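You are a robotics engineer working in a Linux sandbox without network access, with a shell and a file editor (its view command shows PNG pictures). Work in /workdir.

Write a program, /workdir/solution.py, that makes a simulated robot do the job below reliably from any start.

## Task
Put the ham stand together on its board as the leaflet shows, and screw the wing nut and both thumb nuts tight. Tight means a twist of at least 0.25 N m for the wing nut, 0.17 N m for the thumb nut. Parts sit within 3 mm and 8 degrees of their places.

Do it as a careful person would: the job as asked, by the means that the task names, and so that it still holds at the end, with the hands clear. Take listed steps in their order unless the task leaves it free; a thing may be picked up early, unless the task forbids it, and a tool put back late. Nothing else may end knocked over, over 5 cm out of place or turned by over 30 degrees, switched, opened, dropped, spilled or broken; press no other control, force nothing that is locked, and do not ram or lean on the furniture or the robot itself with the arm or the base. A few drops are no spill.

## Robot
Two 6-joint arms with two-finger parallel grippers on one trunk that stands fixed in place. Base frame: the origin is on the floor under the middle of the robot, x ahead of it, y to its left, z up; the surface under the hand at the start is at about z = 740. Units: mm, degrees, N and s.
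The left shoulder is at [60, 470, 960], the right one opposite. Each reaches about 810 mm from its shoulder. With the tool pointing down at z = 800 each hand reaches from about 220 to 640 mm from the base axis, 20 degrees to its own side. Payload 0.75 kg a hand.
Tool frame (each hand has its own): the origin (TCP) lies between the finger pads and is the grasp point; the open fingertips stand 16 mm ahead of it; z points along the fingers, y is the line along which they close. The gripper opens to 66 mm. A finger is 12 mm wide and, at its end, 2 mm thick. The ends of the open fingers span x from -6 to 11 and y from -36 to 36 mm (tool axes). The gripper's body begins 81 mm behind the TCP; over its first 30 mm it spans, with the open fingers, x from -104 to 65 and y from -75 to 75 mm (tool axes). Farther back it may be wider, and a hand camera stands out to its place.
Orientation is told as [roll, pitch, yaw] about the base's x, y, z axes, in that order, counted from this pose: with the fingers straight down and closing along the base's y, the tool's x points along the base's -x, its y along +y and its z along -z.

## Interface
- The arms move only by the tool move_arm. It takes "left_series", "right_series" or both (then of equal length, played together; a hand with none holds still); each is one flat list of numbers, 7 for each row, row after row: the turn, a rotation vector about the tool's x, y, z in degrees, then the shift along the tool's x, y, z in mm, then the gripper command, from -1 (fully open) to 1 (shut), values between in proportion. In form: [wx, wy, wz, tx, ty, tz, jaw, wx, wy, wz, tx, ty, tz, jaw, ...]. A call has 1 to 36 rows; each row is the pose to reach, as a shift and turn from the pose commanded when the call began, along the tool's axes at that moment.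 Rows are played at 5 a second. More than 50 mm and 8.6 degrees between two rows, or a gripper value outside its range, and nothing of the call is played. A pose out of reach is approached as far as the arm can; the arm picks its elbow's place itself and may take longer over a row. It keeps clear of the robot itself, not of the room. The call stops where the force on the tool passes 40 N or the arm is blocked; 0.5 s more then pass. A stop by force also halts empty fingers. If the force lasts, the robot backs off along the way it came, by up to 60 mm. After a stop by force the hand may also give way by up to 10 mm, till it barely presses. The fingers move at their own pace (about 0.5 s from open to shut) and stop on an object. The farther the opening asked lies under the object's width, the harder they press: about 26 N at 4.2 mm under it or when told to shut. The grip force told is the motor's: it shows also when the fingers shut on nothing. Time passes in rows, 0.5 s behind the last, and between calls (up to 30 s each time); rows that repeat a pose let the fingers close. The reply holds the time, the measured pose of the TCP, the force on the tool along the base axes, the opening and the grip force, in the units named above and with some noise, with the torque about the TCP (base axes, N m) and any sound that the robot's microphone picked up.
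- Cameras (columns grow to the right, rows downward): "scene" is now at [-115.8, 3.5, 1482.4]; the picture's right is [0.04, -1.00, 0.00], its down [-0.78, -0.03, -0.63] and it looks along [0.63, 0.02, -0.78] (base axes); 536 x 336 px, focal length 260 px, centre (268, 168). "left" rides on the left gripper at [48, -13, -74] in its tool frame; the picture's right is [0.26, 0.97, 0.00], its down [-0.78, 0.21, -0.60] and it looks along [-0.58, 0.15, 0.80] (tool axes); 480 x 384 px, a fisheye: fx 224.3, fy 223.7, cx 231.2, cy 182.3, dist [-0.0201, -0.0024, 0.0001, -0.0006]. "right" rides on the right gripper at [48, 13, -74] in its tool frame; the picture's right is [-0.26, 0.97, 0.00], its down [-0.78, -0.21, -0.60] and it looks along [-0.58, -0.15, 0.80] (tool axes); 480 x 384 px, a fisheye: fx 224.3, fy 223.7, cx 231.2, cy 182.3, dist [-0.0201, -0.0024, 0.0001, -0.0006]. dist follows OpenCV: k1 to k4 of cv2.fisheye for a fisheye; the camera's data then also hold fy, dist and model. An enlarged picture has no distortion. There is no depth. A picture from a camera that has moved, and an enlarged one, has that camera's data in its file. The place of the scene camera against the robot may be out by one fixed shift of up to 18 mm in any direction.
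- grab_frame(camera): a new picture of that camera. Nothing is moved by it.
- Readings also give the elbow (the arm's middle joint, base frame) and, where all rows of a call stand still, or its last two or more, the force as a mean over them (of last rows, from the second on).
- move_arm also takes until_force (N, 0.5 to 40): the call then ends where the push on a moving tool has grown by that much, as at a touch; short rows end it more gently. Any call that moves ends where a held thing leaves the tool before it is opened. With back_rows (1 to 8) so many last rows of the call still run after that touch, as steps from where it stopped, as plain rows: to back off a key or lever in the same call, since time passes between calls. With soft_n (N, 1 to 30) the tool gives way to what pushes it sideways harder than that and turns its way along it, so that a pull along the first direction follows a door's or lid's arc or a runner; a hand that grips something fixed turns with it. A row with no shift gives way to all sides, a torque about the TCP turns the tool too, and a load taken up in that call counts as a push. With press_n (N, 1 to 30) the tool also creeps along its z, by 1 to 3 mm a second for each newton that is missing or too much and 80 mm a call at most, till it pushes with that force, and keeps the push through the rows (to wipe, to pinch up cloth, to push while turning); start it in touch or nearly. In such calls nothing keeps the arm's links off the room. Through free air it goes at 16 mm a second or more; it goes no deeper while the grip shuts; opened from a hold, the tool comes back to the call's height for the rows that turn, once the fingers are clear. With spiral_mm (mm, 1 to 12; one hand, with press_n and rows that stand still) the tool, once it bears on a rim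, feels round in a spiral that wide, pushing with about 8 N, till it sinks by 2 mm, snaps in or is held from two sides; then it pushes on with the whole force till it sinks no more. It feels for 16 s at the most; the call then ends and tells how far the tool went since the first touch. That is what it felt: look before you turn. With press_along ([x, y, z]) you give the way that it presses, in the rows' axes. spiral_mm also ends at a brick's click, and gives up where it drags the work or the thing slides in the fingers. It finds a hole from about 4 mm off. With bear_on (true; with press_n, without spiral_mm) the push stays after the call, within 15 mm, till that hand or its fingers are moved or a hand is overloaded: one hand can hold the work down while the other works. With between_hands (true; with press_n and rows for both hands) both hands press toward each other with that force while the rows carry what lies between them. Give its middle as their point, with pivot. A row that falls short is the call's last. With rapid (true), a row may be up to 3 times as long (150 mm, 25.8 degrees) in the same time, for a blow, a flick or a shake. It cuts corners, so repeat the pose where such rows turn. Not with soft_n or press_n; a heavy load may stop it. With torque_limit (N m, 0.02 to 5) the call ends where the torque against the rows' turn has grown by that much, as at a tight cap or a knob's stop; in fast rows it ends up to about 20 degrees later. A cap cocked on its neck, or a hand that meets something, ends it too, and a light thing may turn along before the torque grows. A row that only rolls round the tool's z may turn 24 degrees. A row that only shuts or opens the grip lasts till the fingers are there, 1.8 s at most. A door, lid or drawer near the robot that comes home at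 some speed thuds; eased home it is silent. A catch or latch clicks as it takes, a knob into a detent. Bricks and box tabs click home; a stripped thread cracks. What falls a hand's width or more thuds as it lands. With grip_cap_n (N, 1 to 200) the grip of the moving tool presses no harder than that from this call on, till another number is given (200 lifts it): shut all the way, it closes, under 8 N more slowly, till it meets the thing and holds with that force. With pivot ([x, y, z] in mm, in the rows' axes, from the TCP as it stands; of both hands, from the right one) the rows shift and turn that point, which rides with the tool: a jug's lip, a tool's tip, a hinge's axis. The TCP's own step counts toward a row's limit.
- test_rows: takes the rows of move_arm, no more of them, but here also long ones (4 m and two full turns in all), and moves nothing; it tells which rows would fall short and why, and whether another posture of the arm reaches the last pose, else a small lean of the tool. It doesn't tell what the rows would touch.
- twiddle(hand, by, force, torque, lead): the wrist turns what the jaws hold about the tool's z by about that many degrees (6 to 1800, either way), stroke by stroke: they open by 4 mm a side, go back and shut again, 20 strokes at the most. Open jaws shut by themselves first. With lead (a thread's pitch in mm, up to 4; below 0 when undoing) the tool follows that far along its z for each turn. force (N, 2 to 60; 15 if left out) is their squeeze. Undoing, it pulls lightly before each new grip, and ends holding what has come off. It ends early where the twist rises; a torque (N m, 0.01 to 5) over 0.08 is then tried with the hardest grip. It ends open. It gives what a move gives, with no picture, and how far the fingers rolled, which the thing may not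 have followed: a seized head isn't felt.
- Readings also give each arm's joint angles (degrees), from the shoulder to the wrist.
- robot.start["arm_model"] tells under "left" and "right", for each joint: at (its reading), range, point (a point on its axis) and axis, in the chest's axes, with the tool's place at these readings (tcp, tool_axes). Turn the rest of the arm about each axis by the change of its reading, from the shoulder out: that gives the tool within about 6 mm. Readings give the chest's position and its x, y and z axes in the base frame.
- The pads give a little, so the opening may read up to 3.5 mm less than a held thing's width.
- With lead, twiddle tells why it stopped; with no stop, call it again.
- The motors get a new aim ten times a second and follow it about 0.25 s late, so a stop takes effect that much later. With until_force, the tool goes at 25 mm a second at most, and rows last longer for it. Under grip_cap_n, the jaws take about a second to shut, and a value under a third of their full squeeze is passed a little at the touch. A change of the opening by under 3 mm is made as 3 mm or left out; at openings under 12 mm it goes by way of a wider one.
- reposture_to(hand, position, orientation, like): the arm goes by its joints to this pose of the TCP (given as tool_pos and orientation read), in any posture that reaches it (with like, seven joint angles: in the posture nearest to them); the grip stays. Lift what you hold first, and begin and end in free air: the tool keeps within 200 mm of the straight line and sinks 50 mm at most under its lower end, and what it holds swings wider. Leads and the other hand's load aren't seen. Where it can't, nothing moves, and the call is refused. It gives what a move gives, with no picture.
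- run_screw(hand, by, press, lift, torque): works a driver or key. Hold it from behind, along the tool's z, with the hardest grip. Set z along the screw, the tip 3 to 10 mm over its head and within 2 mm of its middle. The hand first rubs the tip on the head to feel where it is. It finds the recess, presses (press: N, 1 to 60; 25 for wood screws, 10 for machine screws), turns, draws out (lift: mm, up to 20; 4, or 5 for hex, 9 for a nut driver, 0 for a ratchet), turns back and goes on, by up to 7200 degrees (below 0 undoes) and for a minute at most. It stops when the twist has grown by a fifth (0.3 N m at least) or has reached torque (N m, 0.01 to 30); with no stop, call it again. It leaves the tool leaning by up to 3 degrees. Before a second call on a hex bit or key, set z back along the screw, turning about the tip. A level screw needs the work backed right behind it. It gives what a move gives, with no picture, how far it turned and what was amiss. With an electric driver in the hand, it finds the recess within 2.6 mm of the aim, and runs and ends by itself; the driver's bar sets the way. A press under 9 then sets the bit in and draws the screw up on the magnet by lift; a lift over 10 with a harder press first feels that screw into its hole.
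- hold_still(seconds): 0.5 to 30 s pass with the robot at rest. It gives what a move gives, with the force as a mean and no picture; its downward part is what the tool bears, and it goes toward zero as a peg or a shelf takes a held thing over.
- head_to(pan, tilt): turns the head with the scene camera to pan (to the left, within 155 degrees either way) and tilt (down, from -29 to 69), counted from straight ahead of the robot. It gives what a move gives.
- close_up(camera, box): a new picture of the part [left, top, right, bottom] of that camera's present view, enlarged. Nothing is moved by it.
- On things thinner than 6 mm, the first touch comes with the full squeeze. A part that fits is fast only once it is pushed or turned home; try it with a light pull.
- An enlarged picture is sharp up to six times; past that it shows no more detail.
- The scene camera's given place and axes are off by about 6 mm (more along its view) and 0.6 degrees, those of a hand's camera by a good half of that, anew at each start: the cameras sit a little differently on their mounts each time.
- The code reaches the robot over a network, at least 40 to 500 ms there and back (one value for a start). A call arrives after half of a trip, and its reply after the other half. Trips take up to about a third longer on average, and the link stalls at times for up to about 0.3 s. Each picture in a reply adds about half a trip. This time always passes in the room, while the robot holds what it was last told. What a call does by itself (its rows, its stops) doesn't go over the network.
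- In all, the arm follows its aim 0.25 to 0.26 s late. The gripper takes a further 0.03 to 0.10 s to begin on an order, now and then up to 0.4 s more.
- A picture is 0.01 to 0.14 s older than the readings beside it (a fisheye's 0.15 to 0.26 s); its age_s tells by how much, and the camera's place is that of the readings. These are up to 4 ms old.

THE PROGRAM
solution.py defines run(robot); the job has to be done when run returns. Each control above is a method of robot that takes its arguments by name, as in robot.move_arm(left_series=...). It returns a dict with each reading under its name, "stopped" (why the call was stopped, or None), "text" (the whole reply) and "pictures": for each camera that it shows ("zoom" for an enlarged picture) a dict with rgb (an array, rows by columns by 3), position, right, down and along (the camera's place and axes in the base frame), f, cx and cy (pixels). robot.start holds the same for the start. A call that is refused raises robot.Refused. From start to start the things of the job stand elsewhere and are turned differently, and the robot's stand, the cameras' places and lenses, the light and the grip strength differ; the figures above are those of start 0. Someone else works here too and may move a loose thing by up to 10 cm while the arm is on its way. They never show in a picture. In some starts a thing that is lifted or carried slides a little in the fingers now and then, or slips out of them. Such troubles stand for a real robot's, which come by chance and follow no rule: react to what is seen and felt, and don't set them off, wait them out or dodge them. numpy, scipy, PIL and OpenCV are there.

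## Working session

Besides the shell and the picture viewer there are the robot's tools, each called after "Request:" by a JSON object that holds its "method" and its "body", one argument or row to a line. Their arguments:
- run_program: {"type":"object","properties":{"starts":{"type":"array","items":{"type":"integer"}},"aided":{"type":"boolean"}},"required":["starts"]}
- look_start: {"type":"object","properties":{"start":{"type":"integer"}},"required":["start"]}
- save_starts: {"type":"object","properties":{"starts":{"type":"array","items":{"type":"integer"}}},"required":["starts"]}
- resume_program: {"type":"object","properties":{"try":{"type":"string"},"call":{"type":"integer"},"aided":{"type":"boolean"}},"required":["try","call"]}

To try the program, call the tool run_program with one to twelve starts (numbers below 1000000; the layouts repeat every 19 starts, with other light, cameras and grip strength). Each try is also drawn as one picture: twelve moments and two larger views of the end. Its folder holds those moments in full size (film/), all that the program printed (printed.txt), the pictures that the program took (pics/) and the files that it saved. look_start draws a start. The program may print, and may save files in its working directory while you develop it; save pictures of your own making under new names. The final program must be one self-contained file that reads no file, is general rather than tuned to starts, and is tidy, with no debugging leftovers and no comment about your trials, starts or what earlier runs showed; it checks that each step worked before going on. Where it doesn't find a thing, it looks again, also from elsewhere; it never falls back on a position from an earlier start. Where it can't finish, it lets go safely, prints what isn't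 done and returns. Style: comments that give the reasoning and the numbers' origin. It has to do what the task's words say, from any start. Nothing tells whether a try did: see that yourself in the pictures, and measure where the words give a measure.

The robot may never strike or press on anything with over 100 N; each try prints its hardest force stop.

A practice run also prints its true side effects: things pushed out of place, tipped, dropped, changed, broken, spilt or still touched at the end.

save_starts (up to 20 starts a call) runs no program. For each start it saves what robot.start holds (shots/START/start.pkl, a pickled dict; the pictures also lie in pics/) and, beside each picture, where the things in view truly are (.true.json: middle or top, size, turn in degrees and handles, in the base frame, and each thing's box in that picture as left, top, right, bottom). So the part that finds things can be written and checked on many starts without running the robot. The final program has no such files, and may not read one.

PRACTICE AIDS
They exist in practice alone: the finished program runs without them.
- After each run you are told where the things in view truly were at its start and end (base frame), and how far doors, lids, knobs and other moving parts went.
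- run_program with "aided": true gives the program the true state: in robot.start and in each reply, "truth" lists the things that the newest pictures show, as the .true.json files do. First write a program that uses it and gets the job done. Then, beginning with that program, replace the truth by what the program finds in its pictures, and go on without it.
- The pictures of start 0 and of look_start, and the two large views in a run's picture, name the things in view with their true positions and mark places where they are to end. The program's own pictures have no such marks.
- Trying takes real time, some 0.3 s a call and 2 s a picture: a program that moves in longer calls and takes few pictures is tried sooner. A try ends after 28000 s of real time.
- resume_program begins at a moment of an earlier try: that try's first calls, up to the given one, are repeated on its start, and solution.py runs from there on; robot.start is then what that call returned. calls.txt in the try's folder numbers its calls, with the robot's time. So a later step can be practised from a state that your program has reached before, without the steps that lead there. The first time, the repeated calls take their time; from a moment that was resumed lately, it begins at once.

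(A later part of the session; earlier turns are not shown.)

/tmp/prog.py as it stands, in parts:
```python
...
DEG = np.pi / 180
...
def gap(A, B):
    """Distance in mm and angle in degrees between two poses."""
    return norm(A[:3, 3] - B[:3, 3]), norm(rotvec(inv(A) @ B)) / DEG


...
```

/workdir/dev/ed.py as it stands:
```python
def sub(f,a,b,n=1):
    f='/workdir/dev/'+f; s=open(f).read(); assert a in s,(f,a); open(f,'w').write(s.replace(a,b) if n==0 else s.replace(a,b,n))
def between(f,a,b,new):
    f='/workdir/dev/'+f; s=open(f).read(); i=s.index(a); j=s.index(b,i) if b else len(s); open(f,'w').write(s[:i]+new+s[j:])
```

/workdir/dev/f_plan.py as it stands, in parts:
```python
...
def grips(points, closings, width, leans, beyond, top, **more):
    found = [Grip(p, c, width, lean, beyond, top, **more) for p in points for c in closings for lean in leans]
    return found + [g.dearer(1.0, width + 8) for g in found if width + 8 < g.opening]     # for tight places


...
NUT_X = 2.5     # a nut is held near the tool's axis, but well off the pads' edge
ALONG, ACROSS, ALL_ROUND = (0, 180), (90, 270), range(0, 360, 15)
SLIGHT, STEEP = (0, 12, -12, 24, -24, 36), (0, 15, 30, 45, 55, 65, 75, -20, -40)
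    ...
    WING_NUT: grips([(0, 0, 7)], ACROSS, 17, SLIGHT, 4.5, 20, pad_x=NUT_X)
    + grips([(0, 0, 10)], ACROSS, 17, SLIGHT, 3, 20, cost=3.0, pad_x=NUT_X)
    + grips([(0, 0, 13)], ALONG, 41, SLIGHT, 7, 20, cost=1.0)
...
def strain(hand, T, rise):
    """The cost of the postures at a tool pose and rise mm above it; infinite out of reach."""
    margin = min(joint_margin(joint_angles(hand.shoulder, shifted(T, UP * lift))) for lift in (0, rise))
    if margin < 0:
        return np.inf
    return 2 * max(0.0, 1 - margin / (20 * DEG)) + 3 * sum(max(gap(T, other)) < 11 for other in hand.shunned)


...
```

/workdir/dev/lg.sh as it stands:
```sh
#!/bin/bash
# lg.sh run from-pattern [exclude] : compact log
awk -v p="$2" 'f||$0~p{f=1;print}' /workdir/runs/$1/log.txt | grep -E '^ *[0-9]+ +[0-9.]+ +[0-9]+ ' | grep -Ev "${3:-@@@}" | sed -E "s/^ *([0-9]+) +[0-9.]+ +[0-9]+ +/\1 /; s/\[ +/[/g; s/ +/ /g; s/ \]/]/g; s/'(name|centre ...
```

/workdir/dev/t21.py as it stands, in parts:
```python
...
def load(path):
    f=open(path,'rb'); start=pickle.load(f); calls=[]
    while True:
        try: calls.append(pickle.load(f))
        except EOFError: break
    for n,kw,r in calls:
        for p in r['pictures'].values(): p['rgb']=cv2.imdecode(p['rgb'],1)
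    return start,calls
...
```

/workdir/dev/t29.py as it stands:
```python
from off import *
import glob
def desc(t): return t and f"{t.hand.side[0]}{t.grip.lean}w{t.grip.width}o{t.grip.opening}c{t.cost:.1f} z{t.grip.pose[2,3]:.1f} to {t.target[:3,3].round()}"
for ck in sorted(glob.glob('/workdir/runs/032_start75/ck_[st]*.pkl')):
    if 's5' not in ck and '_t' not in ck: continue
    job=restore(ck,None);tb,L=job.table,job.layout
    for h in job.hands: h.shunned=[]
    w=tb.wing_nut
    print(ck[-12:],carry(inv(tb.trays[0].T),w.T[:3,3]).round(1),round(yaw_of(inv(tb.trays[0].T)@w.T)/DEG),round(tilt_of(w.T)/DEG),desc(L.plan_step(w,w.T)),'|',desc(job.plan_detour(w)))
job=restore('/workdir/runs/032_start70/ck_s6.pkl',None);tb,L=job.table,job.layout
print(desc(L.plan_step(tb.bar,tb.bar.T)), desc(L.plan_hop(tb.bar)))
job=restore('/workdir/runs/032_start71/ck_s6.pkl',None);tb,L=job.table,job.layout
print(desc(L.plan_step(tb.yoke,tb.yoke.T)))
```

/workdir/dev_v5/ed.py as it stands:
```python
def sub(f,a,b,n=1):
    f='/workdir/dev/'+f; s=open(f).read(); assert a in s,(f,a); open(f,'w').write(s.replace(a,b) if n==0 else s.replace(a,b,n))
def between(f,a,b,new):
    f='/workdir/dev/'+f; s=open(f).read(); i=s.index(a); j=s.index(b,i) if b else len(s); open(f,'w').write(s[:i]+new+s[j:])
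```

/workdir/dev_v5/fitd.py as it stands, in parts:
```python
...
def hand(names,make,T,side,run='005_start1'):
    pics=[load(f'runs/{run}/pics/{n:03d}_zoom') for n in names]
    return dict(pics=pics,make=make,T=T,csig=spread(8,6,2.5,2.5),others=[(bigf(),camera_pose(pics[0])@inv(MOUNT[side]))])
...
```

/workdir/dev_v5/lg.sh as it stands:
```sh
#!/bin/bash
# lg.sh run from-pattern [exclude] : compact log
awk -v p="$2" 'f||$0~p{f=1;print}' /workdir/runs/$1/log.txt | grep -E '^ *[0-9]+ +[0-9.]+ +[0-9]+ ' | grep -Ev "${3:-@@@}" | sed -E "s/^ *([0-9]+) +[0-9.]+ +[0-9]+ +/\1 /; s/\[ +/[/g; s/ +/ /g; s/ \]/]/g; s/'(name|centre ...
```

View /tmp/m.jpg

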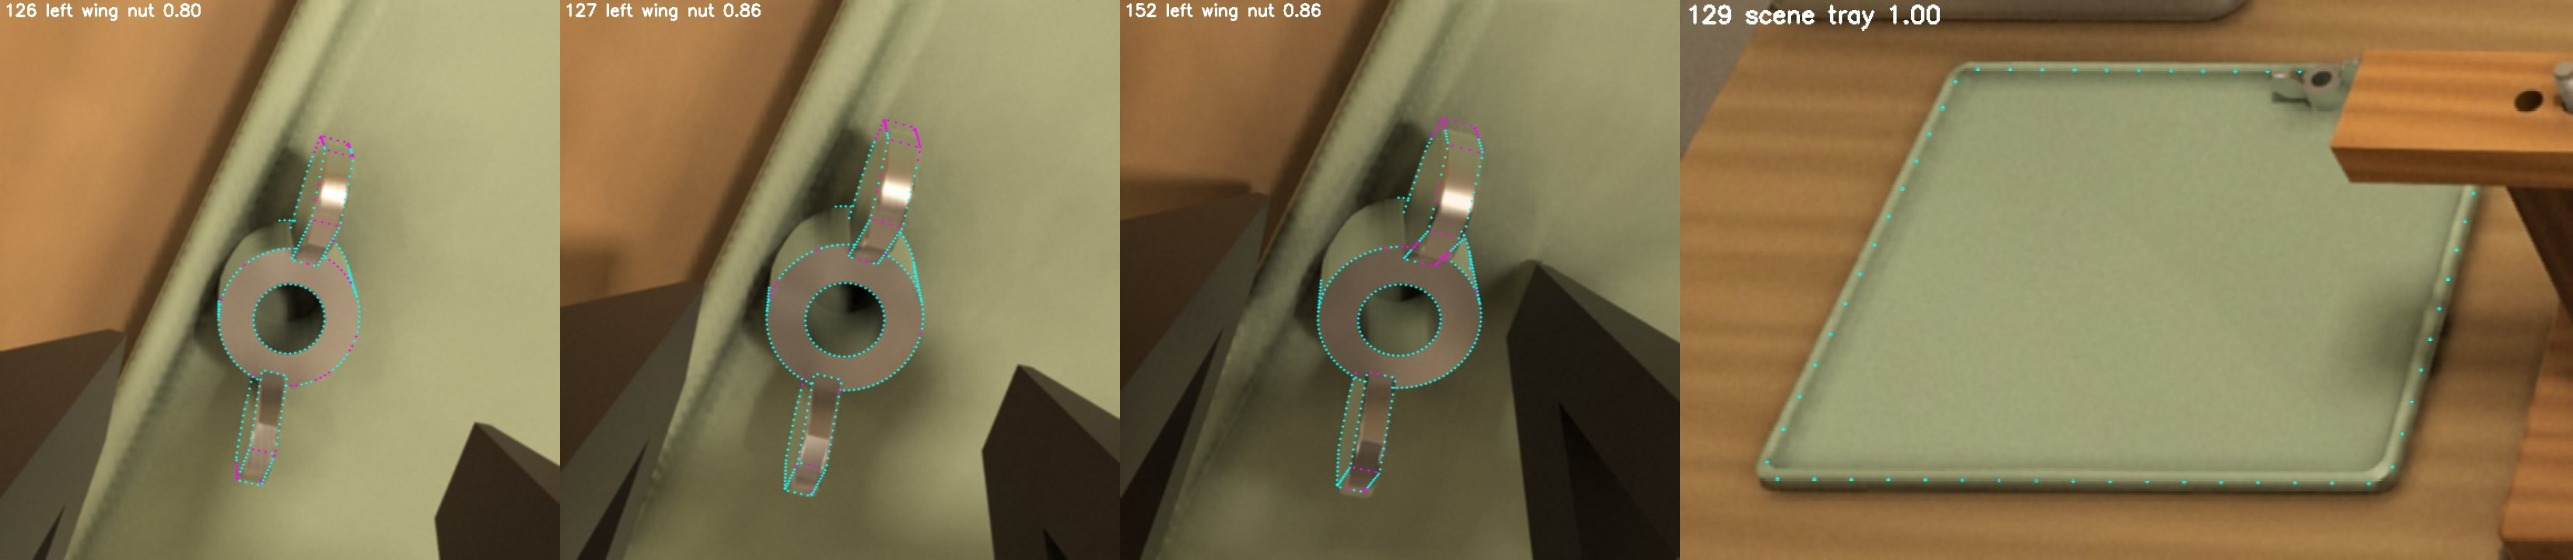

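```bash
cd /workdir; python3 - <<'EOF'
import json,glob
f=sorted(glob.glob('/workdir/shots/18/pics/*scene*.true.json'))[0]
d=json.load(open(f)); d=d if isinstance(d,list) else next(v for v in d.values() if isinstance(v,list))
for t in d: print({k:v for k,v in t.items() if k!='box'})
EOF
cd dev; python3 - <<'EOF'
from ed import *
sub('f_plan.py','''    return 2 * max(0.0, 1 - margin / (20 * DEG)) + 3 * sum(max(gap(T, other)) < 11 for other in hand.shunned)''',
'''    failures = sum(mm < 3.5 and degrees < 11 for mm, degrees in (gap(T, other) for other in hand.shunned))
    return 2 * max(0.0, 1 - margin / (20 * DEG)) + 3 * failures''')
EOF
```

```text
{'name': 'ham stand board', 'centre': [413.0, 86.0, 844.0], 'size': [440.0, 150.0, 208.0], 'yaw': -95.0, 'tilt': 0, 'foot_top_z': [740.0, 948.0]}
{'name': 'hip cradle', 'centre': [399.0, -319.0, 765.0], 'size': [94.0, 94.0, 39.0], 'yaw': 80.0, 'tilt': 0, 'foot_top_z': [746.0, 784.0]}
{'name': 'drip dish', 'centre': [390.0, 375.0, 756.0], 'size': [58.0, 58.0, 20.0], 'yaw': -157.0, 'tilt': 0, 'foot_top_z': [746.0, 766.0]}
{'name': 'dark upright', 'centre': [394.0, 537.0, 822.0], 'size': [50.0, 40.0, 152.0], 'yaw': 86.0, 'tilt': 0, 'foot_top_z': [746.0, 898.0]}
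{'name': 'stand arm', 'centre': [318.0, 470.0, 756.0], 'size': [180.0, 40.0, 20.0], 'yaw': -90.0, 'tilt': 0, 'foot_top_z': [746.0, 766.0]}
{'name': 'hoof yoke', 'centre': [387.0, -226.0, 800.0], 'size': [16.0, 84.0, 104.0], 'yaw': -95.0, 'tilt': 0, 'foot_top_z': [748.0, 852.0]}
{'name': 'clamp bar', 'centre': [292.0, -242.0, 752.0], 'size': [96.0, 20.0, 12.0], 'yaw': -95.0, 'tilt': 0, 'foot_top_z': [746.0, 758.0]}
{'name': 'wing nut', 'centre': [454.0, 415.0, 756.0], 'size': [41.0, 17.0, 20.0], 'yaw': 103.0, 'tilt': 0, 'foot_top_z': [746.0, 766.0]}
{'name': 'thumb nut', 'centre': [270.0, -324.0, 752.0], 'size': [25.0, 25.0, 12.0], 'yaw': 161.0, 'tilt': 0, 'foot_top_z': [746.0, 758.0]}
{'name': 'thumb nut', 'centre': [285.0, -382.0, 752.0], 'size': [25.0, 25.0, 12.0], 'yaw': -95.0, 'tilt': 0, 'foot_top_z': [746.0, 758.0]}
{'name': 'yoke tray', 'centre': [355.0, -298.0, 753.0], 'size': [240.0, 200.0, 26.0], 'yaw': -95.0, 'tilt': 0, 'foot_top_z': [740.0, 766.0]}
{'name': 'ham stand leaflet', 'centre': [684.0, 14.0, 873.0], 'size': [420.0, 193.0, 265.0], 'yaw': -78.0, 'tilt': 0, 'foot_top_z': [740.0, 1005.0]}
{'name': 'upright tray', 'centre': [368.0, 460.0, 746.0], 'size': [240.0, 200.0, 12.0], 'yaw': -90.0, 'tilt': 0, 'foot_top_z': [740.0, 752.0]}
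```

```bash
cd /workdir/dev; python3 - <<'EOF'
from ed import *
sub('f_plan.py','grips([(0, 0, 10)], ACROSS, 17, SLIGHT, 3, 20, cost=3.0, pad_x=NUT_X)','grips([(0, 0, 10)], ACROSS, 17, SLIGHT, 2.5, 20, cost=3.0, pad_x=NUT_X)')
EOF
python3 t29.py; python3 build.py; cd ..; python3 -c "import solution; print('ok')"; python3 -m pyflakes solution.py 2>/dev/null | head; cat dev/build.py
```

```text
75/ck_s5.pkl [-42.9 -89.    6.3] 12 3 l0w17o31c5.7 z23.1 to [314. 229. 929.] | None
/ck_t211.pkl [-42.7 -88.5   6.8] 13 1 l0w17o31c5.7 z23.1 to [314. 229. 929.] | None
/ck_t236.pkl [-42.1 -88.8   6.9] 13 1 l0w17o31c5.7 z23.1 to [315. 229. 929.] | None
/ck_t263.pkl [-41.9 -88.9   6.9] 13 1 l0w17o31c5.7 z23.1 to [315. 229. 929.] | None
r36w20o34c4.7 z15.9 to [304.  37. 991.] r12w20o34c4.7 z18.0 to [ 284. -105.  769.]
r30w11o30c1.8 z51.1 to [ 372. -115.  912.]
dev 2557 lines
ok
import sys,glob,re
mode=sys.argv[1] if len(sys.argv)>1 else 'dev'
s=''.join(open(f).read() for f in sorted(glob.glob('/workdir/dev/[a-k]_*.py')))
if mode=='final':
    s=''.join(l for l in s.splitlines(True) if not l.rstrip().endswith('# DEV'))
else:
    s+=open('/workdir/dev/z_dev.py').read()+open(sys.argv[2] if len(sys.argv)>2 else '/workdir/dev/script.py').read()
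compile(s,'solution.py','exec')
open('/workdir/solution.py','w').write(s);print(mode,len(s.splitlines()),'lines')
import symtable,builtins
def walk(t):
    yield t
    for c in t.get_children(): yield from walk(c)
top=symtable.symtable(s,'s','exec'); have={x.get_name() for x in top.get_symbols() if x.is_assigned() or x.is_imported() or x.is_namespace()}|set(dir(builtins))
used={x.get_name() for t in walk(top) for x in t.get_symbols() if x.is_referenced() and x.is_global()}
print('UNDEFINED',used-have) if used-have else 0
if mode=='final': print('unused',{n for n in have-used-set(dir(builtins))})
import re
attrs=set(re.findall(r'(?:self|job|hand|layout|eyes|table|belief)\.([a-z_]+)\(',s)); defs=set(re.findall(r'def ([a-z_]+)',s))
print('no def for',attrs-defs) if attrs-defs else 0
```

Request:
{"method": "run_program", "body": {
  "starts": [70,71,75,82,83,84,86,88,98,99,93,90],
  "aided": true
}}

```text
start 70: the program ran to its end; ended at 1575 s after 840 calls; force stops 0; side effects: none; picture: runs/033_start70/film.png
truly, at the start (base frame, mm): ham stand board middle [463.0, -48.0, 844.0], turned -90.0 degrees; hip cradle middle [466.0, -448.0, 765.0], turned 13.0 degrees; drip dish middle [463.0, 235.0, 756.0], turned -90.0 degrees; dark upright middle [468.0, 380.0, 822.0], turned -90.0 degrees; stand arm middle [375.0, 300.0, 756.0], turned 89.0 degrees; hoof yoke middle [449.0, -357.0, 800.0], turned -91.0 degrees; clamp bar middle [364.0, -427.0, 752.0], turned -63.0 degrees; thumb nut middle [275.0, -298.0, 746.0], turned 142.0 degrees; thumb nut middle [359.0, -520.0, 752.0], turned -91.0 degrees; yoke tray middle [423.0, -431.0, 753.0], turned -91.0 degrees; upright tray middle [418.0, 310.0, 746.0], turned -90.0 degrees; ham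 stand leaflet middle [738.0, -121.0, 873.0], turned -86.0 degrees
truly, at the end (base frame, mm): ham stand board middle [296.0, -42.0, 844.0], turned -90.0 degrees; hip cradle middle [298.0, -192.0, 789.0], turned -89.0 degrees; drip dish middle [297.0, -33.0, 780.0], turned 121.0 degrees; dark upright middle [295.0, 123.0, 846.0], turned 90.0 degrees; stand arm middle [295.0, 108.0, 920.0], turned -89.0 degrees; hoof yoke middle [296.0, 38.0, 964.0], turned 89.0 degrees; clamp bar middle [296.0, 39.0, 998.0], turned 0.0 degrees; wing nut middle [294.0, 123.0, 940.0], turned -142.0 degrees; thumb nut middle [260.0, 39.0, 1010.0], turned 13.0 degrees; thumb nut middle [332.0, 38.0, 1010.0], turned 23.0 degrees; bundle of envelopes middle [260.0, 800.0, 807.0], turned 80.0 degrees; yoke tray middle [425.0, -432.0, 753.0], turned -91.0 degrees; snake plant middle [490.0, 830.0, 1050.0], turned 0.0 degrees
truly, parts that move: right hall console drawer slides from 0 (shut) to 125 (open) mm: 0 at the start, 0 to 0 on the way, 0 at the end
Trouble: no hand can take the thumb nut to its place
Trouble: the thumb nut is out of sight
The ham stand is put together and its nuts are tight.
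end 840 calls 1571.20 s 2649 real

start 71: the program ran to its end; ended at 1681 s after 890 calls; force stops 0; side effects: none; picture: runs/033_start71/film.png
truly, at the start (base frame, mm): ham stand board middle [433.0, -58.0, 844.0], turned 78.0 degrees; hip cradle middle [556.0, -454.0, 759.0], turned -80.0 degrees; drip dish middle [463.0, 235.0, 756.0], turned -90.0 degrees; dark upright middle [447.0, 394.0, 822.0], turned -146.0 degrees; stand arm middle [368.0, 320.0, 756.0], turned -90.0 degrees; hoof yoke middle [427.0, -351.0, 800.0], turned -91.0 degrees; clamp bar middle [334.0, -375.0, 752.0], turned -91.0 degrees; wing nut middle [468.0, 305.0, 756.0], turned -90.0 degrees; thumb nut middle [391.0, -485.0, 752.0], turned 35.0 degrees; thumb nut middle [339.0, -515.0, 752.0], turned -91.0 degrees; yoke tray middle [402.0, -426.0, 753.0], turned -91.0 degrees; upright tray middle [418.0, 310.0, 746.0], turned -90.0 degrees; ham stand leaflet middle [738.0, -60.0, 873.0], turned -90.0 degrees
truly, at the end (base frame, mm): ham stand board middle [419.0, -46.0, 844.0], turned 58.0 degrees; hip cradle middle [497.0, 82.0, 789.0], turned 58.0 degrees; drip dish middle [411.0, -57.0, 783.0], turned 159.0 degrees; dark upright middle [332.0, -187.0, 846.0], turned -122.0 degrees; stand arm middle [340.0, -174.0, 920.0], turned 59.0 degrees; hoof yoke middle [377.0, -114.0, 964.0], turned -124.0 degrees; clamp bar middle [376.0, -114.0, 998.0], turned -33.0 degrees; wing nut middle [332.0, -187.0, 940.0], turned 142.0 degrees; thumb nut middle [347.0, -95.0, 1010.0], turned -157.0 degrees; thumb nut middle [407.0, -134.0, 1010.0], turned 160.0 degrees; bundle of envelopes middle [260.0, 800.0, 807.0], turned 80.0 degrees; yoke tray middle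 [400.0, -426.0, 753.0], turned -90.0 degrees; snake plant middle [490.0, 830.0, 1050.0], turned 0.0 degrees
truly, parts that move: right hall console drawer slides from 0 (shut) to 125 (open) mm: 0 at the start, 0 to 0 on the way, 0 at the end
Trouble: the dish is out of sight
Trouble: the hand doesn't get to the dish
The ham stand is put together and its nuts are tight.
end 890 calls 1676.40 s 2746 real

start 75: the program ran to its end; ended at 1517 s after 804 calls; force stops 0; side effects: none; picture: runs/033_start75/film.png
truly, at the start (base frame, mm): ham stand board middle [413.0, 86.0, 844.0], turned -95.0 degrees; hip cradle middle [398.0, -319.0, 765.0], turned 80.0 degrees; drip dish middle [390.0, 375.0, 756.0], turned -157.0 degrees; dark upright middle [394.0, 537.0, 822.0], turned 86.0 degrees; stand arm middle [318.0, 470.0, 756.0], turned -90.0 degrees; hoof yoke middle [387.0, -226.0, 800.0], turned -95.0 degrees; clamp bar middle [292.0, -242.0, 752.0], turned -95.0 degrees; wing nut middle [454.0, 415.0, 756.0], turned 103.0 degrees; thumb nut middle [270.0, -324.0, 752.0], turned 161.0 degrees; thumb nut middle [285.0, -382.0, 752.0], turned -95.0 degrees; upright tray middle [368.0, 460.0, 746.0], turned -90.0 degrees; yoke tray middle [355.0, -298.0, 753.0], turned -95.0 degrees
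truly, at the end (base frame, mm): ham stand board middle [311.0, 68.0, 844.0], turned -90.0 degrees; hip cradle middle [311.0, -81.0, 789.0], turned -90.0 degrees; drip dish middle [312.0, 78.0, 780.0], turned 114.0 degrees; dark upright middle [311.0, 232.0, 846.0], turned -90.0 degrees; stand arm middle [311.0, 218.0, 920.0], turned -90.0 degrees; hoof yoke middle [311.0, 148.0, 964.0], turned -92.0 degrees; clamp bar middle [311.0, 149.0, 998.0], turned -1.0 degrees; wing nut middle [311.0, 233.0, 940.0], turned 49.0 degrees; thumb nut middle [275.0, 149.0, 1010.0], turned -97.0 degrees; thumb nut middle [347.0, 147.0, 1010.0], turned -57.0 degrees; upright tray middle [368.0, 462.0, 746.0], turned -90.0 degrees
truly, parts that move: right hall console drawer slides from 0 (shut) to 125 (open) mm: 0 at the start, 0 to 0 on the way, 0 at the end
The ham stand is put together and its nuts are tight.
end 804 calls 1513.40 s 2562 real

start 82: the program ran to its end; ended at 1544 s after 811 calls; force stops 0; side effects: none; picture: runs/033_start82/film.png
truly, at the start (base frame, mm): ham stand board middle [415.0, 85.0, 844.0], turned -94.0 degrees; hip cradle middle [388.0, -338.0, 765.0], turned -91.0 degrees; drip dish middle [401.0, 390.0, 756.0], turned -88.0 degrees; dark upright middle [369.0, 538.0, 822.0], turned 46.0 degrees; stand arm middle [303.0, 471.0, 756.0], turned -88.0 degrees; hoof yoke middle [380.0, -213.0, 800.0], turned -91.0 degrees; clamp bar middle [499.0, -215.0, 746.0], turned -101.0 degrees; wing nut middle [385.0, 473.0, 756.0], turned 18.0 degrees; thumb nut middle [291.0, -322.0, 752.0], turned -91.0 degrees; thumb nut middle [274.0, -373.0, 752.0], turned -64.0 degrees; upright tray middle [354.0, 463.0, 746.0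], turned -88.0 degrees; ham stand leaflet middle [626.0, 88.0, 873.0], turned -87.0 degrees; yellow t-shirt middle [641.0, 568.0, 777.0], its own corners (two of the hem, then the upper outer ends) [[638.0, 572.0, 769.0], [647.0, 563.0, 746.0], [662.0, 637.0, 746.0], [652.0, 488.0, 766.0]], the middle of its top edge [703.0, 572.0, 750.0], 21% lying open; yoke tray middle [354.0, -288.0, 753.0], turned -91.0 degrees; white wash basket middle [648.0, 575.0, 780.0], turned 0.0 degrees
truly, at the end (base frame, mm): ham stand board middle [304.0, 73.0, 844.0], turned -89.0 degrees; hip cradle middle [306.0, -77.0, 789.0], turned -88.0 degrees; drip dish middle [303.0, 83.0, 780.0], turned 123.0 degrees; dark upright middle [300.0, 238.0, 846.0], turned -89.0 degrees; stand arm middle [300.0, 223.0, 920.0], turned -89.0 degrees; hoof yoke middle [302.0, 154.0, 964.0], turned -89.0 degrees; clamp bar middle [302.0, 154.0, 998.0], turned -178.0 degrees; wing nut middle [300.0, 238.0, 940.0], turned 55.0 degrees; thumb nut middle [338.0, 155.0, 1010.0], turned -175.0 degrees; thumb nut middle [266.0, 153.0, 1010.0], turned -94.0 degrees; upright tray middle [354.0, 463.0, 746.0], turned -88.0 degrees
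truly, parts that move: right hall console drawer slides from 0 (shut) to 125 (open) mm: 0 at the start, 0 to 0 on the way, 0 at the end
The ham stand is put together and its nuts are tight.
end 811 calls 1541.20 s 2669 real

start 83: the program ran to its end; ended at 2159 s after 883 calls; force stops 0; side effects: none; picture: runs/033_start83/film.png
truly, at the start (base frame, mm): ham stand board middle [449.0, -13.0, 844.0], turned -115.0 degrees; hip cradle middle [513.0, -403.0, 765.0], turned 80.0 degrees; drip dish middle [486.0, 274.0, 756.0], turned 107.0 degrees; dark upright middle [518.0, 430.0, 822.0], turned -90.0 degrees; stand arm middle [418.0, 370.0, 756.0], turned -90.0 degrees; hoof yoke middle [508.0, -311.0, 800.0], turned -85.0 degrees; clamp bar middle [418.0, -344.0, 752.0], turned -85.0 degrees; wing nut middle [525.0, 334.0, 756.0], turned -5.0 degrees; thumb nut middle [325.0, -384.0, 746.0], turned -79.0 degrees; thumb nut middle [437.0, -483.0, 752.0], turned -85.0 degrees
truly, at the end (base frame, mm): ham stand board middle [343.0, 9.0, 844.0], turned -87.0 degrees; hip cradle middle [350.0, -140.0, 789.0], turned 93.0 degrees; drip dish middle [343.0, 18.0, 780.0], turned -101.0 degrees; dark upright middle [335.0, 174.0, 846.0], turned 93.0 degrees; stand arm middle [336.0, 158.0, 920.0], turned -87.0 degrees; hoof yoke middle [340.0, 89.0, 964.0], turned -89.0 degrees; clamp bar middle [339.0, 89.0, 998.0], turned -178.0 degrees; wing nut middle [335.0, 174.0, 940.0], turned 47.0 degrees; thumb nut middle [304.0, 88.0, 1010.0], turned -143.0 degrees; thumb nut middle [376.0, 89.0, 1010.0], turned -20.0 degrees; bundle of envelopes middle [310.0, 850.0, 807.0], turned 80.0 degrees
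truly, parts that move: right hall console drawer slides from 0 (shut) to 125 (open) mm: 0 at the start, 0 to 0 on the way, 0 at the end
The ham stand is put together and its nuts are tight.
end 883 calls 2151.30 s 3300 real

start 84: the program ran to its end; ended at 1677 s after 857 calls; force stops 0; side effects: none; picture: runs/033_start84/film.png
truly, at the start (base frame, mm): ham stand board middle [458.0, 40.0, 844.0], turned -90.0 degrees; hip cradle middle [453.0, -380.0, 765.0], turned -90.0 degrees; drip dish middle [446.0, 327.0, 756.0], turned -102.0 degrees; dark upright middle [493.0, 419.0, 822.0], turned 85.0 degrees; stand arm middle [381.0, 440.0, 756.0], turned 71.0 degrees; hoof yoke middle [443.0, -255.0, 800.0], turned -90.0 degrees; clamp bar middle [309.0, -192.0, 746.0], turned -128.0 degrees; wing nut middle [524.0, 307.0, 750.0], turned 169.0 degrees; thumb nut middle [302.0, -338.0, 746.0], turned 19.0 degrees; thumb nut middle [325.0, -463.0, 746.0], turned 171.0 degrees; upright tray middle [418.0, 410.0, 746.0], turned -102.0 degrees; yoke tray middle [418.0, -330.0, 753.0], turned -90.0 degrees
truly, at the end (base frame, mm): ham stand board middle [357.0, 37.0, 844.0], turned -81.0 degrees; hip cradle middle [379.0, -112.0, 789.0], turned 99.0 degrees; drip dish middle [356.0, 47.0, 780.0], turned 86.0 degrees; dark upright middle [332.0, 200.0, 846.0], turned -81.0 degrees; stand arm middle [335.0, 185.0, 920.0], turned -81.0 degrees; hoof yoke middle [346.0, 116.0, 964.0], turned -82.0 degrees; clamp bar middle [345.0, 117.0, 998.0], turned 7.0 degrees; wing nut middle [332.0, 200.0, 940.0], turned -129.0 degrees; thumb nut middle [381.0, 121.0, 1010.0], turned -120.0 degrees; thumb nut middle [310.0, 111.0, 1010.0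], turned -128.0 degrees; upright tray middle [418.0, 410.0, 746.0], turned -102.0 degrees; bundle of envelopes middle [260.0, 900.0, 807.0], turned 80.0 degrees
truly, parts that move: right hall console drawer slides from 0 (shut) to 125 (open) mm: 0 at the start, 0 to 0 on the way, 0 at the end
The ham stand is put together and its nuts are tight.
end 857 calls 1673.30 s 2739 real

start 86: the program ran to its end; ended at 1770 s after 892 calls; force stops 0; side effects: none; picture: runs/033_start86/film.png
truly, at the start (base frame, mm): ham stand board middle [455.0, -22.0, 844.0], turned -91.0 degrees; hip cradle middle [453.0, -430.0, 765.0], turned -90.0 degrees; drip dish middle [463.0, 285.0, 756.0], turned -90.0 degrees; dark upright middle [468.0, 430.0, 822.0], turned -90.0 degrees; stand arm middle [368.0, 370.0, 756.0], turned -90.0 degrees; hoof yoke middle [443.0, -305.0, 800.0], turned -90.0 degrees; clamp bar middle [274.0, -290.0, 746.0], turned 52.0 degrees; wing nut middle [426.0, 364.0, 756.0], turned -46.0 degrees; thumb nut middle [532.0, -428.0, 746.0], turned -129.0 degrees; thumb nut middle [374.0, -448.0, 752.0], turned -108.0 degrees; upright tray middle [418.0, 360.0, 746.0], turned -90.0 degrees; ham stand leaflet middle [702.0, -17.0, 873.0], turned -96.0 degrees; yoke tray middle [418.0, -380.0, 753.0], turned -90.0 degrees
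truly, at the end (base frame, mm): ham stand board middle [311.0, 14.0, 844.0], turned -90.0 degrees; hip cradle middle [311.0, -135.0, 789.0], turned -90.0 degrees; drip dish middle [311.0, 25.0, 780.0], turned 180.0 degrees; dark upright middle [312.0, 179.0, 846.0], turned 89.0 degrees; stand arm middle [312.0, 165.0, 920.0], turned -90.0 degrees; hoof yoke middle [312.0, 95.0, 964.0], turned 88.0 degrees; clamp bar middle [312.0, 95.0, 998.0], turned -1.0 degrees; wing nut middle [311.0, 179.0, 940.0], turned 49.0 degrees; thumb nut middle [276.0, 96.0, 1010.0], turned 142.0 degrees; thumb nut middle [348.0, 93.0, 1010.0], turned -47.0 degrees; bundle of envelopes middle [260.0, 850.0, 807.0], turned 80.0 degrees; yoke tray middle [418.0, -380.0, 753.0], turned -90.0 degrees; upright tray middle [418.0, 362.0, 746.0], turned -90.0 degrees
truly, parts that move: right hall console drawer slides from 0 (shut) to 125 (open) mm: 0 at the start, 0 to 0 on the way, 0 at the end
Trouble: no hand can take the wing nut to its place
The ham stand is put together and its nuts are tight.
end 892 calls 1765.90 s 2897 real

start 88: the program ran to its end; ended at 391 s after 269 calls; force stops 0; side effects: none; picture: runs/033_start88/film.png
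truly, at the start (base frame, mm): ham stand board middle [416.0, 83.0, 844.0], turned -90.0 degrees; hip cradle middle [409.0, -306.0, 765.0], turned -139.0 degrees; drip dish middle [413.0, 385.0, 756.0], turned -90.0 degrees; dark upright middle [425.0, 519.0, 822.0], turned 3.0 degrees; stand arm middle [318.0, 470.0, 756.0], turned -90.0 degrees; hoof yoke middle [411.0, -214.0, 800.0], turned -95.0 degrees; clamp bar middle [239.0, -242.0, 746.0], turned -90.0 degrees; wing nut middle [482.0, 417.0, 752.0], turned -26.0 degrees; thumb nut middle [311.0, -246.0, 752.0], turned 169.0 degrees; thumb nut middle [310.0, -371.0, 752.0], turned -95.0 degrees; yoke tray middle [379.0, -287.0, 753.0], turned -95.0 degrees; ham stand leaflet middle [650.0, 87.0, 873.0], turned -97.0 degrees; upright tray middle [368.0, 460.0, 746.0], turned -90.0 degrees
truly, at the end (base frame, mm): ham stand board middle [309.0, 76.0, 844.0], turned -89.0 degrees; hip cradle middle [311.0, -74.0, 789.0], turned 91.0 degrees; drip dish middle [310.0, 85.0, 780.0], turned 121.0 degrees; dark upright middle [307.0, 241.0, 846.0], turned 91.0 degrees; stand arm middle [308.0, 225.0, 920.0], turned -89.0 degrees; hoof yoke middle [411.0, -214.0, 800.0], turned -95.0 degrees; clamp bar middle [239.0, -242.0, 746.0], turned -90.0 degrees; wing nut middle [482.0, 417.0, 752.0], turned -26.0 degrees; thumb nut middle [311.0, -246.0, 752.0], turned 169.0 degrees; thumb nut middle [310.0, -371.0, 752.0], turned -95.0 degrees; upright tray middle [368.0, 460.0, 746.0], turned -90.0 degrees
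Trouble: no hand can take the wing nut to its place
Trouble: no hand can take the wing nut to its place
Trouble: no hand can take the wing nut to its place
Not done: the wing nut isn't on the stand; the yoke isn't on the stand; the clamp bar isn't on the stand; the thumb nut isn't on the stand; the thumb nut isn't on the stand
end 269 calls 383.80 s 717 real

start 98: the program ran to its end; ended at 1770 s after 958 calls; force stops 0; side effects: none; picture: runs/033_start98/film.png
truly, at the start (base frame, mm): ham stand board middle [512.0, -5.0, 844.0], turned -92.0 degrees; hip cradle middle [522.0, -425.0, 765.0], turned -77.0 degrees; drip dish middle [478.0, 288.0, 756.0], turned -89.0 degrees; dark upright middle [488.0, 391.0, 822.0], turned -80.0 degrees; stand arm middle [382.0, 372.0, 756.0], turned -89.0 degrees; hoof yoke middle [485.0, -306.0, 800.0], turned -77.0 degrees; clamp bar middle [316.0, -282.0, 746.0], turned -98.0 degrees; wing nut middle [433.0, 358.0, 756.0], turned 116.0 degrees; thumb nut middle [313.0, -427.0, 746.0], turned -16.0 degrees; thumb nut middle [445.0, -452.0, 752.0], turned 87.0 degrees; yoke tray middle [477.0, -384.0, 753.0], turned -77.0 degrees; upright tray middle [433.0, 362.0, 746.0], turned -89.0 degrees
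truly, at the end (base frame, mm): ham stand board middle [342.0, 9.0, 844.0], turned -88.0 degrees; hip cradle middle [347.0, -142.0, 789.0], turned 92.0 degrees; drip dish middle [341.0, 18.0, 780.0], turned 123.0 degrees; dark upright middle [337.0, 173.0, 846.0], turned 92.0 degrees; stand arm middle [338.0, 158.0, 920.0], turned -88.0 degrees; hoof yoke middle [341.0, 88.0, 964.0], turned -90.0 degrees; clamp bar middle [340.0, 88.0, 998.0], turned 180.0 degrees; wing nut middle [336.0, 174.0, 940.0], turned 48.0 degrees; thumb nut middle [305.0, 88.0, 1010.0], turned -157.0 degrees; thumb nut middle [377.0, 87.0, 1010.0], turned 144.0 degrees; bundle of envelopes middle [310.0, 850.0, 807.0], turned 80.0 degrees; coin middle [100.0, 848.0, 809.0], turned 80.0 degrees; upright tray middle [433.0, 362.0, 746.0], turned -89.0 degrees; trinket dish middle [100.0, 870.0, 812.0], turned 0.0 degrees
truly, parts that move: right hall console drawer slides from 0 (shut) to 125 (open) mm: 0 at the start, 0 to 0 on the way, 0 at the end
Trouble: stopped in row 4 (left hand): the held thing left the tool; the commanded pose is now the measured one
The ham stand is put together and its nuts are tight.
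end 958 calls 1767.00 s 2887 real

start 99: the program ran to its end; ended at 1804 s after 911 calls; force stops 0; side effects: none; picture: runs/033_start99/film.png
truly, at the start (base frame, mm): ham stand board middle [467.0, 96.0, 844.0], turned -94.0 degrees; hip cradle middle [548.0, -285.0, 759.0], turned 89.0 degrees; drip dish middle [463.0, 385.0, 756.0], turned -90.0 degrees; dark upright middle [468.0, 530.0, 822.0], turned -90.0 degrees; stand arm middle [368.0, 470.0, 756.0], turned -90.0 degrees; hoof yoke middle [430.0, -196.0, 800.0], turned -92.0 degrees; clamp bar middle [374.0, -252.0, 752.0], turned -174.0 degrees; wing nut middle [425.0, 453.0, 756.0], turned 156.0 degrees; thumb nut middle [420.0, -319.0, 752.0], turned 22.0 degrees; thumb nut middle [337.0, -357.0, 752.0], turned -92.0 degrees; yoke tray middle [402.0, -270.0, 753.0], turned -92.0 degrees; upright tray middle [418.0, 460.0, 746.0], turned -90.0 degrees; ham stand leaflet middle [731.0, 13.0, 873.0], turned -102.0 degrees
truly, at the end (base frame, mm): ham stand board middle [308.0, 92.0, 844.0], turned -88.0 degrees; hip cradle middle [312.0, -57.0, 789.0], turned -88.0 degrees; drip dish middle [309.0, 102.0, 780.0], turned -118.0 degrees; dark upright middle [304.0, 257.0, 846.0], turned 92.0 degrees; stand arm middle [305.0, 242.0, 920.0], turned -88.0 degrees; hoof yoke middle [307.0, 172.0, 964.0], turned -90.0 degrees; clamp bar middle [306.0, 172.0, 998.0], turned -180.0 degrees; wing nut middle [304.0, 257.0, 940.0], turned -126.0 degrees; thumb nut middle [343.0, 172.0, 1010.0], turned -148.0 degrees; thumb nut middle [271.0, 172.0, 1010.0], turned -76.0 degrees; upright tray middle [418.0, 460.0, 746.0], turned -90.0 degrees
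truly, parts that move: right hall console drawer slides from 0 (shut) to 125 (open) mm: 0 at the start, 0 to 0 on the way, 0 at the end
The ham stand is put together and its nuts are tight.
end 911 calls 1800.40 s 2982 real

start 93: the program ran to its end; ended at 1559 s after 852 calls; force stops 0; side effects: none; picture: runs/033_start93/film.png
truly, at the start (base frame, mm): ham stand board middle [472.0, -66.0, 844.0], turned -92.0 degrees; hip cradle middle [422.0, -443.0, 765.0], turned 2.0 degrees; drip dish middle [423.0, 229.0, 756.0], turned -93.0 degrees; dark upright middle [439.0, 357.0, 822.0], turned -173.0 degrees; stand arm middle [332.0, 318.0, 756.0], turned -93.0 degrees; hoof yoke middle [443.0, -355.0, 800.0], turned -90.0 degrees; clamp bar middle [275.0, -381.0, 746.0], turned -84.0 degrees; wing nut middle [431.0, 299.0, 756.0], turned -93.0 degrees; thumb nut middle [549.0, -376.0, 746.0], turned -22.0 degrees; thumb nut middle [450.0, -532.0, 752.0], turned -116.0 degrees; yoke tray middle [418.0, -430.0, 753.0], turned -90.0 degrees; upright tray middle [382.0, 306.0, 746.0], turned -93.0 degrees; ham stand leaflet middle [699.0, -60.0, 873.0], turned -88.0 degrees
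truly, at the end (base frame, mm): ham stand board middle [297.0, -34.0, 844.0], turned -91.0 degrees; hip cradle middle [293.0, -185.0, 789.0], turned 89.0 degrees; drip dish middle [297.0, -25.0, 780.0], turned 58.0 degrees; dark upright middle [301.0, 131.0, 846.0], turned -91.0 degrees; stand arm middle [301.0, 116.0, 920.0], turned -91.0 degrees; hoof yoke middle [301.0, 46.0, 964.0], turned 87.0 degrees; clamp bar middle [300.0, 46.0, 998.0], turned 178.0 degrees; wing nut middle [301.0, 131.0, 940.0], turned 53.0 degrees; thumb nut middle [265.0, 48.0, 1010.0], turned -59.0 degrees; thumb nut middle [336.0, 44.0, 1010.0], turned -14.0 degrees; bundle of envelopes middle [260.0, 800.0, 807.0], turned 80.0 degrees; yoke tray middle [417.0, -431.0, 753.0], turned -90.0 degrees; snake plant middle [490.0, 830.0, 1050.0], turned 0.0 degrees; right hall console drawer middle [345.0, 770.0, 712.0], slid to 0.0 (shut 0.0, open 125.0)
truly, parts that move: right hall console drawer slides from 0 (shut) to 125 (open) mm: 0 at the start, 0 to 0 on the way, 0 at the end
Trouble: stopped in row 6 (right hand): the held thing left the tool; the commanded pose is now the measured one
The ham stand is put together and its nuts are tight.
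end 852 calls 1555.40 s 2628 real

start 90: the program ran to its end; ended at 1836 s after 983 calls; force stops 0; side effects: none; picture: runs/033_start90/film.png
truly, at the start (base frame, mm): ham stand board middle [433.0, -58.0, 844.0], turned 78.0 degrees; hip cradle middle [556.0, -454.0, 759.0], turned -80.0 degrees; drip dish middle [463.0, 235.0, 756.0], turned -90.0 degrees; dark upright middle [447.0, 394.0, 822.0], turned -146.0 degrees; stand arm middle [368.0, 320.0, 756.0], turned -90.0 degrees; hoof yoke middle [427.0, -351.0, 800.0], turned -91.0 degrees; clamp bar middle [334.0, -375.0, 752.0], turned -91.0 degrees; thumb nut middle [391.0, -485.0, 752.0], turned 35.0 degrees; thumb nut middle [339.0, -515.0, 752.0], turned -91.0 degrees; yoke tray middle [402.0, -426.0, 753.0], turned -91.0 degrees; upright tray middle [418.0, 310.0, 746.0], turned -90.0 degrees; ham stand leaflet middle [738.0, -60.0, 873.0], turned -90.0 degrees
truly, at the end (base frame, mm): ham stand board middle [417.0, -47.0, 844.0], turned 58.0 degrees; hip cradle middle [498.0, 80.0, 789.0], turned 58.0 degrees; drip dish middle [413.0, -57.0, 780.0], turned 175.0 degrees; dark upright middle [329.0, -187.0, 846.0], turned -122.0 degrees; stand arm middle [337.0, -173.0, 920.0], turned 58.0 degrees; hoof yoke middle [374.0, -114.0, 964.0], turned -124.0 degrees; clamp bar middle [374.0, -113.0, 998.0], turned -34.0 degrees; wing nut middle [329.0, -186.0, 940.0], turned -22.0 degrees; thumb nut middle [344.0, -94.0, 1010.0], turned -123.0 degrees; thumb nut middle [404.0, -134.0, 1010.0], turned 162.0 degrees; bundle of envelopes middle [260.0, 800.0, 807.0], turned 80.0 degrees; yoke tray middle [403.0, -429.0, 753.0], turned -89.0 degrees; trinket dish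 middle [50.0, 820.0, 812.0], turned 0.0 degrees; snake plant middle [490.0, 830.0, 1050.0], turned 0.0 degrees
truly, parts that move: right hall console drawer slides from 0 (shut) to 125 (open) mm: 0 at the start, 0 to 0 on the way, 0 at the end
Trouble: stopped in row 7 (left hand): the held thing left the tool; the commanded pose is now the measured one
Trouble: no hand can take the arm to its place
The ham stand is put together and its nuts are tight.
end 983 calls 1832.80 s 2970 real
```

```bash
cd /workdir
W=190 dev/lg.sh 033_start71 'fetch dish' 'travel|checkpoint|in hand|TRUTH (board|hip)' | awk '/fetch upright/{exit} {print}' | cut -c1-190 | head -120
```

```text
116 fetch dish left lean 24 w 58 cost 3.70 [462. 232. 746.] to [409. -57. 770.]
118 v50 left 0.07 dish:412:0.07 moved [5.61 0.84]
118 v51 left 0.10 dish:407:0.10 moved [8.39 0.73]
118 TROUBLE the dish is out of sight ['fetch', 'take', 'close_in', 'behold']
130 v52 scene 0.93 board:402:0.93 moved [0.29 0.11]
131 v53 scene 1.00 tray:69:1.00 moved [0.96 0.12]
132 v54 scene 0.98 tray:72:0.98 moved [0.66 0.33]
133 v55 scene 0.97 upright:236:0.97 moved [0.7 0.14]
134 v56 scene 0.98 arm:259:0.98 moved [0.32 0.1]
135 v57 scene 0.89 yoke:203:0.89 moved [0.37 0.21]
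136 v58 scene 0.94 clamp bar:124:0.94 moved [0.37 0.81]
137 v59 scene 0.74 wing nut:82:0.74 moved [0.17 0.17]
138 v60 scene 0.94 thumb nut:58:0.94 moved [0.47 0.03]
139 v61 scene 0.90 thumb nut:59:0.90 moved [0.52 0.03]
139 find dish 0.70
139 found dish True [428. 267. 746.]
140 v62 scene 0.86 board:168:0.96 cradle:283:0.80 moved [0.12 0.06]
140 v63 scene 0.80 cradle:283:0.80 moved [0.02 0.05]
140 fetch dish left lean 12 w 58 cost 3.90 [428. 267. 746.] to [409. -57. 770.]
143 v64 left 1.00 dish:384:1.00 moved [0.91 0.08]
144 arrive left [0.1 0.4 0.4] 0.48 3.20
145 v65 left 1.00 dish:417:1.00 moved [0.55 0.06]
146 arrive left [0.4 0.2 -0.1] 0.16 3.00
147 v66 left 0.99 dish:414:0.99 moved [0.53 0.06]
147 grasp dish miss [-0.01 0.3 -0.79] 0.35
148 width 55.20 of 58 22.10
150 v67 left 0.97 dish:290:0.97 moved [0.45 0.41]
154 v68 left 0.90 board:80:0.90 moved [2.26 0.22]
154 v69 scene 0.93 board:212:0.95 cradle:8:0.22 moved [0.1 0.12]
154 v70 left+scene 0.93 dish:177:0.93 moved [0.04 0.04]
154 line up dish [0.3 -0.84 13.31] miss 3.36 doubt 0.50
155 arrive left [-0.9 2.9 -4.] 0.84 4.10
156 arrive left [-0.3 -0.1 1.6] 0.25 3.60
158 v71 left 0.80 board:84:0.80 moved [0.61 0.09]
158 v72 scene 0.93 board:204:0.93 moved [0.15 0.02]
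158 v73 left+scene 0.91 dish:177:0.91 moved [0.02 0.07]
158 line up dish [-0.67 0.22 4.54] miss 0.90 doubt 0.41
159 entered dish [-0.42 -0.35 3.41] of 6.50 8.50
161 v74 left 0.89 board:80:0.89 moved [0.7 0.05]
161 v75 scene 0.94 board:175:0.94 moved [0.15 0.02]
161 v76 left+scene 0.94 dish:177:0.94 moved [0.05 0.07]
162 touch 6.56 0.27 13.80
164 v77 left 0.89 board:77:0.89 moved [0.55 0.04]
164 v78 scene 0.93 board:182:0.93 moved [0.16 0.02]
164 v79 left+scene 0.94 dish:180:0.94 moved [0.03 0.04]
164 down dish [-1.18 0.1 3.38] [-0.1 0.51 0.01] 13.80
167 touch 21.86 13.75 8.00
169 v80 left 0.98 board:51:0.98 moved [0.26 0.06]
169 v81 scene 0.94 board:200:0.94 moved [0.11 0.01]
169 v82 left+scene 0.97 dish:183:0.97 moved [0.04 0.1]
169 down dish [-3.84 -6.5 5.68] [-1.4 0.97 -0.06] 8.00
172 touch 17.45 8.78 3.30
174 v83 left 0.97 board:81:0.97 moved [0.94 0.1]
174 v84 scene 0.97 board:213:0.97 moved [0.12 0.02]
174 v85 left+scene 0.95 dish:184:0.95 moved [0.01 0.04]
174 down dish [-5.92 -11.46 5.51] [-2.84 1.51 0.02] 3.30
178 v86 left 0.77 board:80:1.00 dish:225:0.69 moved [0.14 0.05]
178 v87 left 0.69 dish:227:0.69 moved [0.04 0.08]
178 v88 left 0.51 dish:212:0.51 moved [4.74 1.5]
178 v89 left 0.51 dish:212:0.51 moved [4.74 1.61]
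179 v90 scene 0.86 board:223:0.96 cradle:14:0.80 dish:88:0.62 moved [0.17 0.03]
179 v91 scene 0.73 dish:90:0.73 moved [0.38 0.78]
179 fitted dish [-4.63 -8.76 6.3] [-6.08 2.14 -0.22]
181 v92 left 0.50 dish:420:0.50 moved [0.47 0.37]
181 v93 left 0.96 dish:416:0.96 moved [2.73 4.95]
182 arrive left [0.5 -1.1 6.8] 1.03 3.30
183 arrive left [-0.5 -0.1 -0.3] 0.09 2.00
184 v94 left 0.90 dish:401:0.90 moved [0.74 0.09]
185 arrive left [-0.2 -0. 0.8] 0.18 2.90
186 v95 left 0.94 dish:413:0.94 moved [0.3 0.09]
186 grasp dish miss [0.06 -0.51 0.48] 0.34
187 width 55.20 of 58 21.40
188 touch 9.07 0.78 11.30
190 v96 left 0.94 board:105:0.94 moved [0.39 0.08]
190 v97 scene 0.95 board:194:0.95 moved [0.02 0.03]
190 v98 left+scene 0.93 dish:185:0.93 dish:47:0.92 moved [0.46 1.36]
190 down dish [-6.32 -10.89 5.94] [-10.71 6.59 -0.44] 11.30
193 touch 17.09 8.08 2.50
195 v99 left 0.95 board:112:0.95 moved [0.25 0.03]
195 v100 scene 0.95 board:199:0.95 moved [0.1 0.01]
195 v101 left+scene 0.89 dish:185:0.87 dish:45:0.95 moved [0.07 0.29]
195 down dish [-6.73 -11.85 6.13] [-10.63 6.84 -0.45] 2.50
198 touch 20.12 9.61 2.70
200 v102 left 0.95 board:126:0.95 moved [0.41 0.06]
200 v103 scene 0.95 board:208:0.95 moved [0.05 0.02]
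200 v104 left+scene 0.93 dish:187:0.95 dish:51:0.84 moved [0.08 0.29]
200 down dish [-8.77 -17.22 7.52] [-11.75 7.28 -0.02] 2.70
204 v105 left 0.87 board:173:0.98 dish:252:0.79 moved [0.44 0.08]
204 v106 left 0.90 dish:250:0.90 moved [0.63 1.74]
205 v107 scene 0.92 board:229:0.97 dish:89:0.79 moved [0.11 0.04]
205 v108 scene 0.78 dish:90:0.78 moved [0.13 0.34]
205 fitted dish [-9.4 -19.9 6.06] [-5.92 3.85 0.13]
207 v109 left 0.75 dish:418:0.75 moved [0.23 1.23]
208 arrive left [0.6 -0.3 0.2] 0.17 2.80
209 v110 left 0.68 dish:420:0.68 moved [0.36 1.2]
209 v111 left 0.99 dish:418:0.99 moved [1.44 5.]
210 arrive left [-5.3 6.7 -10.8] 1.20 -1.90
211 arrive left [-1.8 3.3 1.3] 0.55 -2.00
212 arrive left [-0.5 1. 16.9] 1.19 1.90
213 v112 left 0.99 dish:390:0.99 moved [0.48 0.52]
214 arrive left [-2.4 4. 1.1] 0.56 1.70
215 arrive left [-3.1 4.1 0.7] 0.16 -1.90
216 arrive left [-2.4 2.8 5.6] 0.67 -0.20
217 v113 left 0.98 dish:390:0.98 moved [3.43 0.41]
218 arrive left [-1.9 1.9 25.2] 1.11 -1.90
219 arrive left [2.9 5.1 8.8] 1.24 1.30
220 arrive left [-5.6 3.5 5.1] 0.41 1.00
221 v114 left 0.10 dish:363:0.10 moved [0.68 0.09]
221 v115 left 0.92 dish:360:0.92 moved [11.4 6.56]
222 arrive left [-1.6 -2.1 5.3] 0.82 4.20
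223 arrive left [-3.8 -0.7 -2.3] 0.65 2.30
224 arrive left [-0.1 0.4 -0.4] 0.14 3.80
225 v116 left 0.12 dish:369:0.12 moved [3.98 0.73]
225 v117 left 0.94 dish:357:0.94 moved [10.8 4.42]
226 arrive left [-0. 0.7 -0.7] 0.21 3.10
226 TROUBLE the hand doesn't get to the dish ['fit', 'take', 'close_in']
238 v118 scene 0.90 board:365:0.90 moved [0.11 0.06]
239 v119 scene 1.00 tray:69:1.00 moved [0.35 0.07]
240 v120 scene 0.99 tray:72:0.99 moved [0.27 0.19]
241 v121 scene 0.97 upright:236:0.97 moved [0.15 0.05]
```

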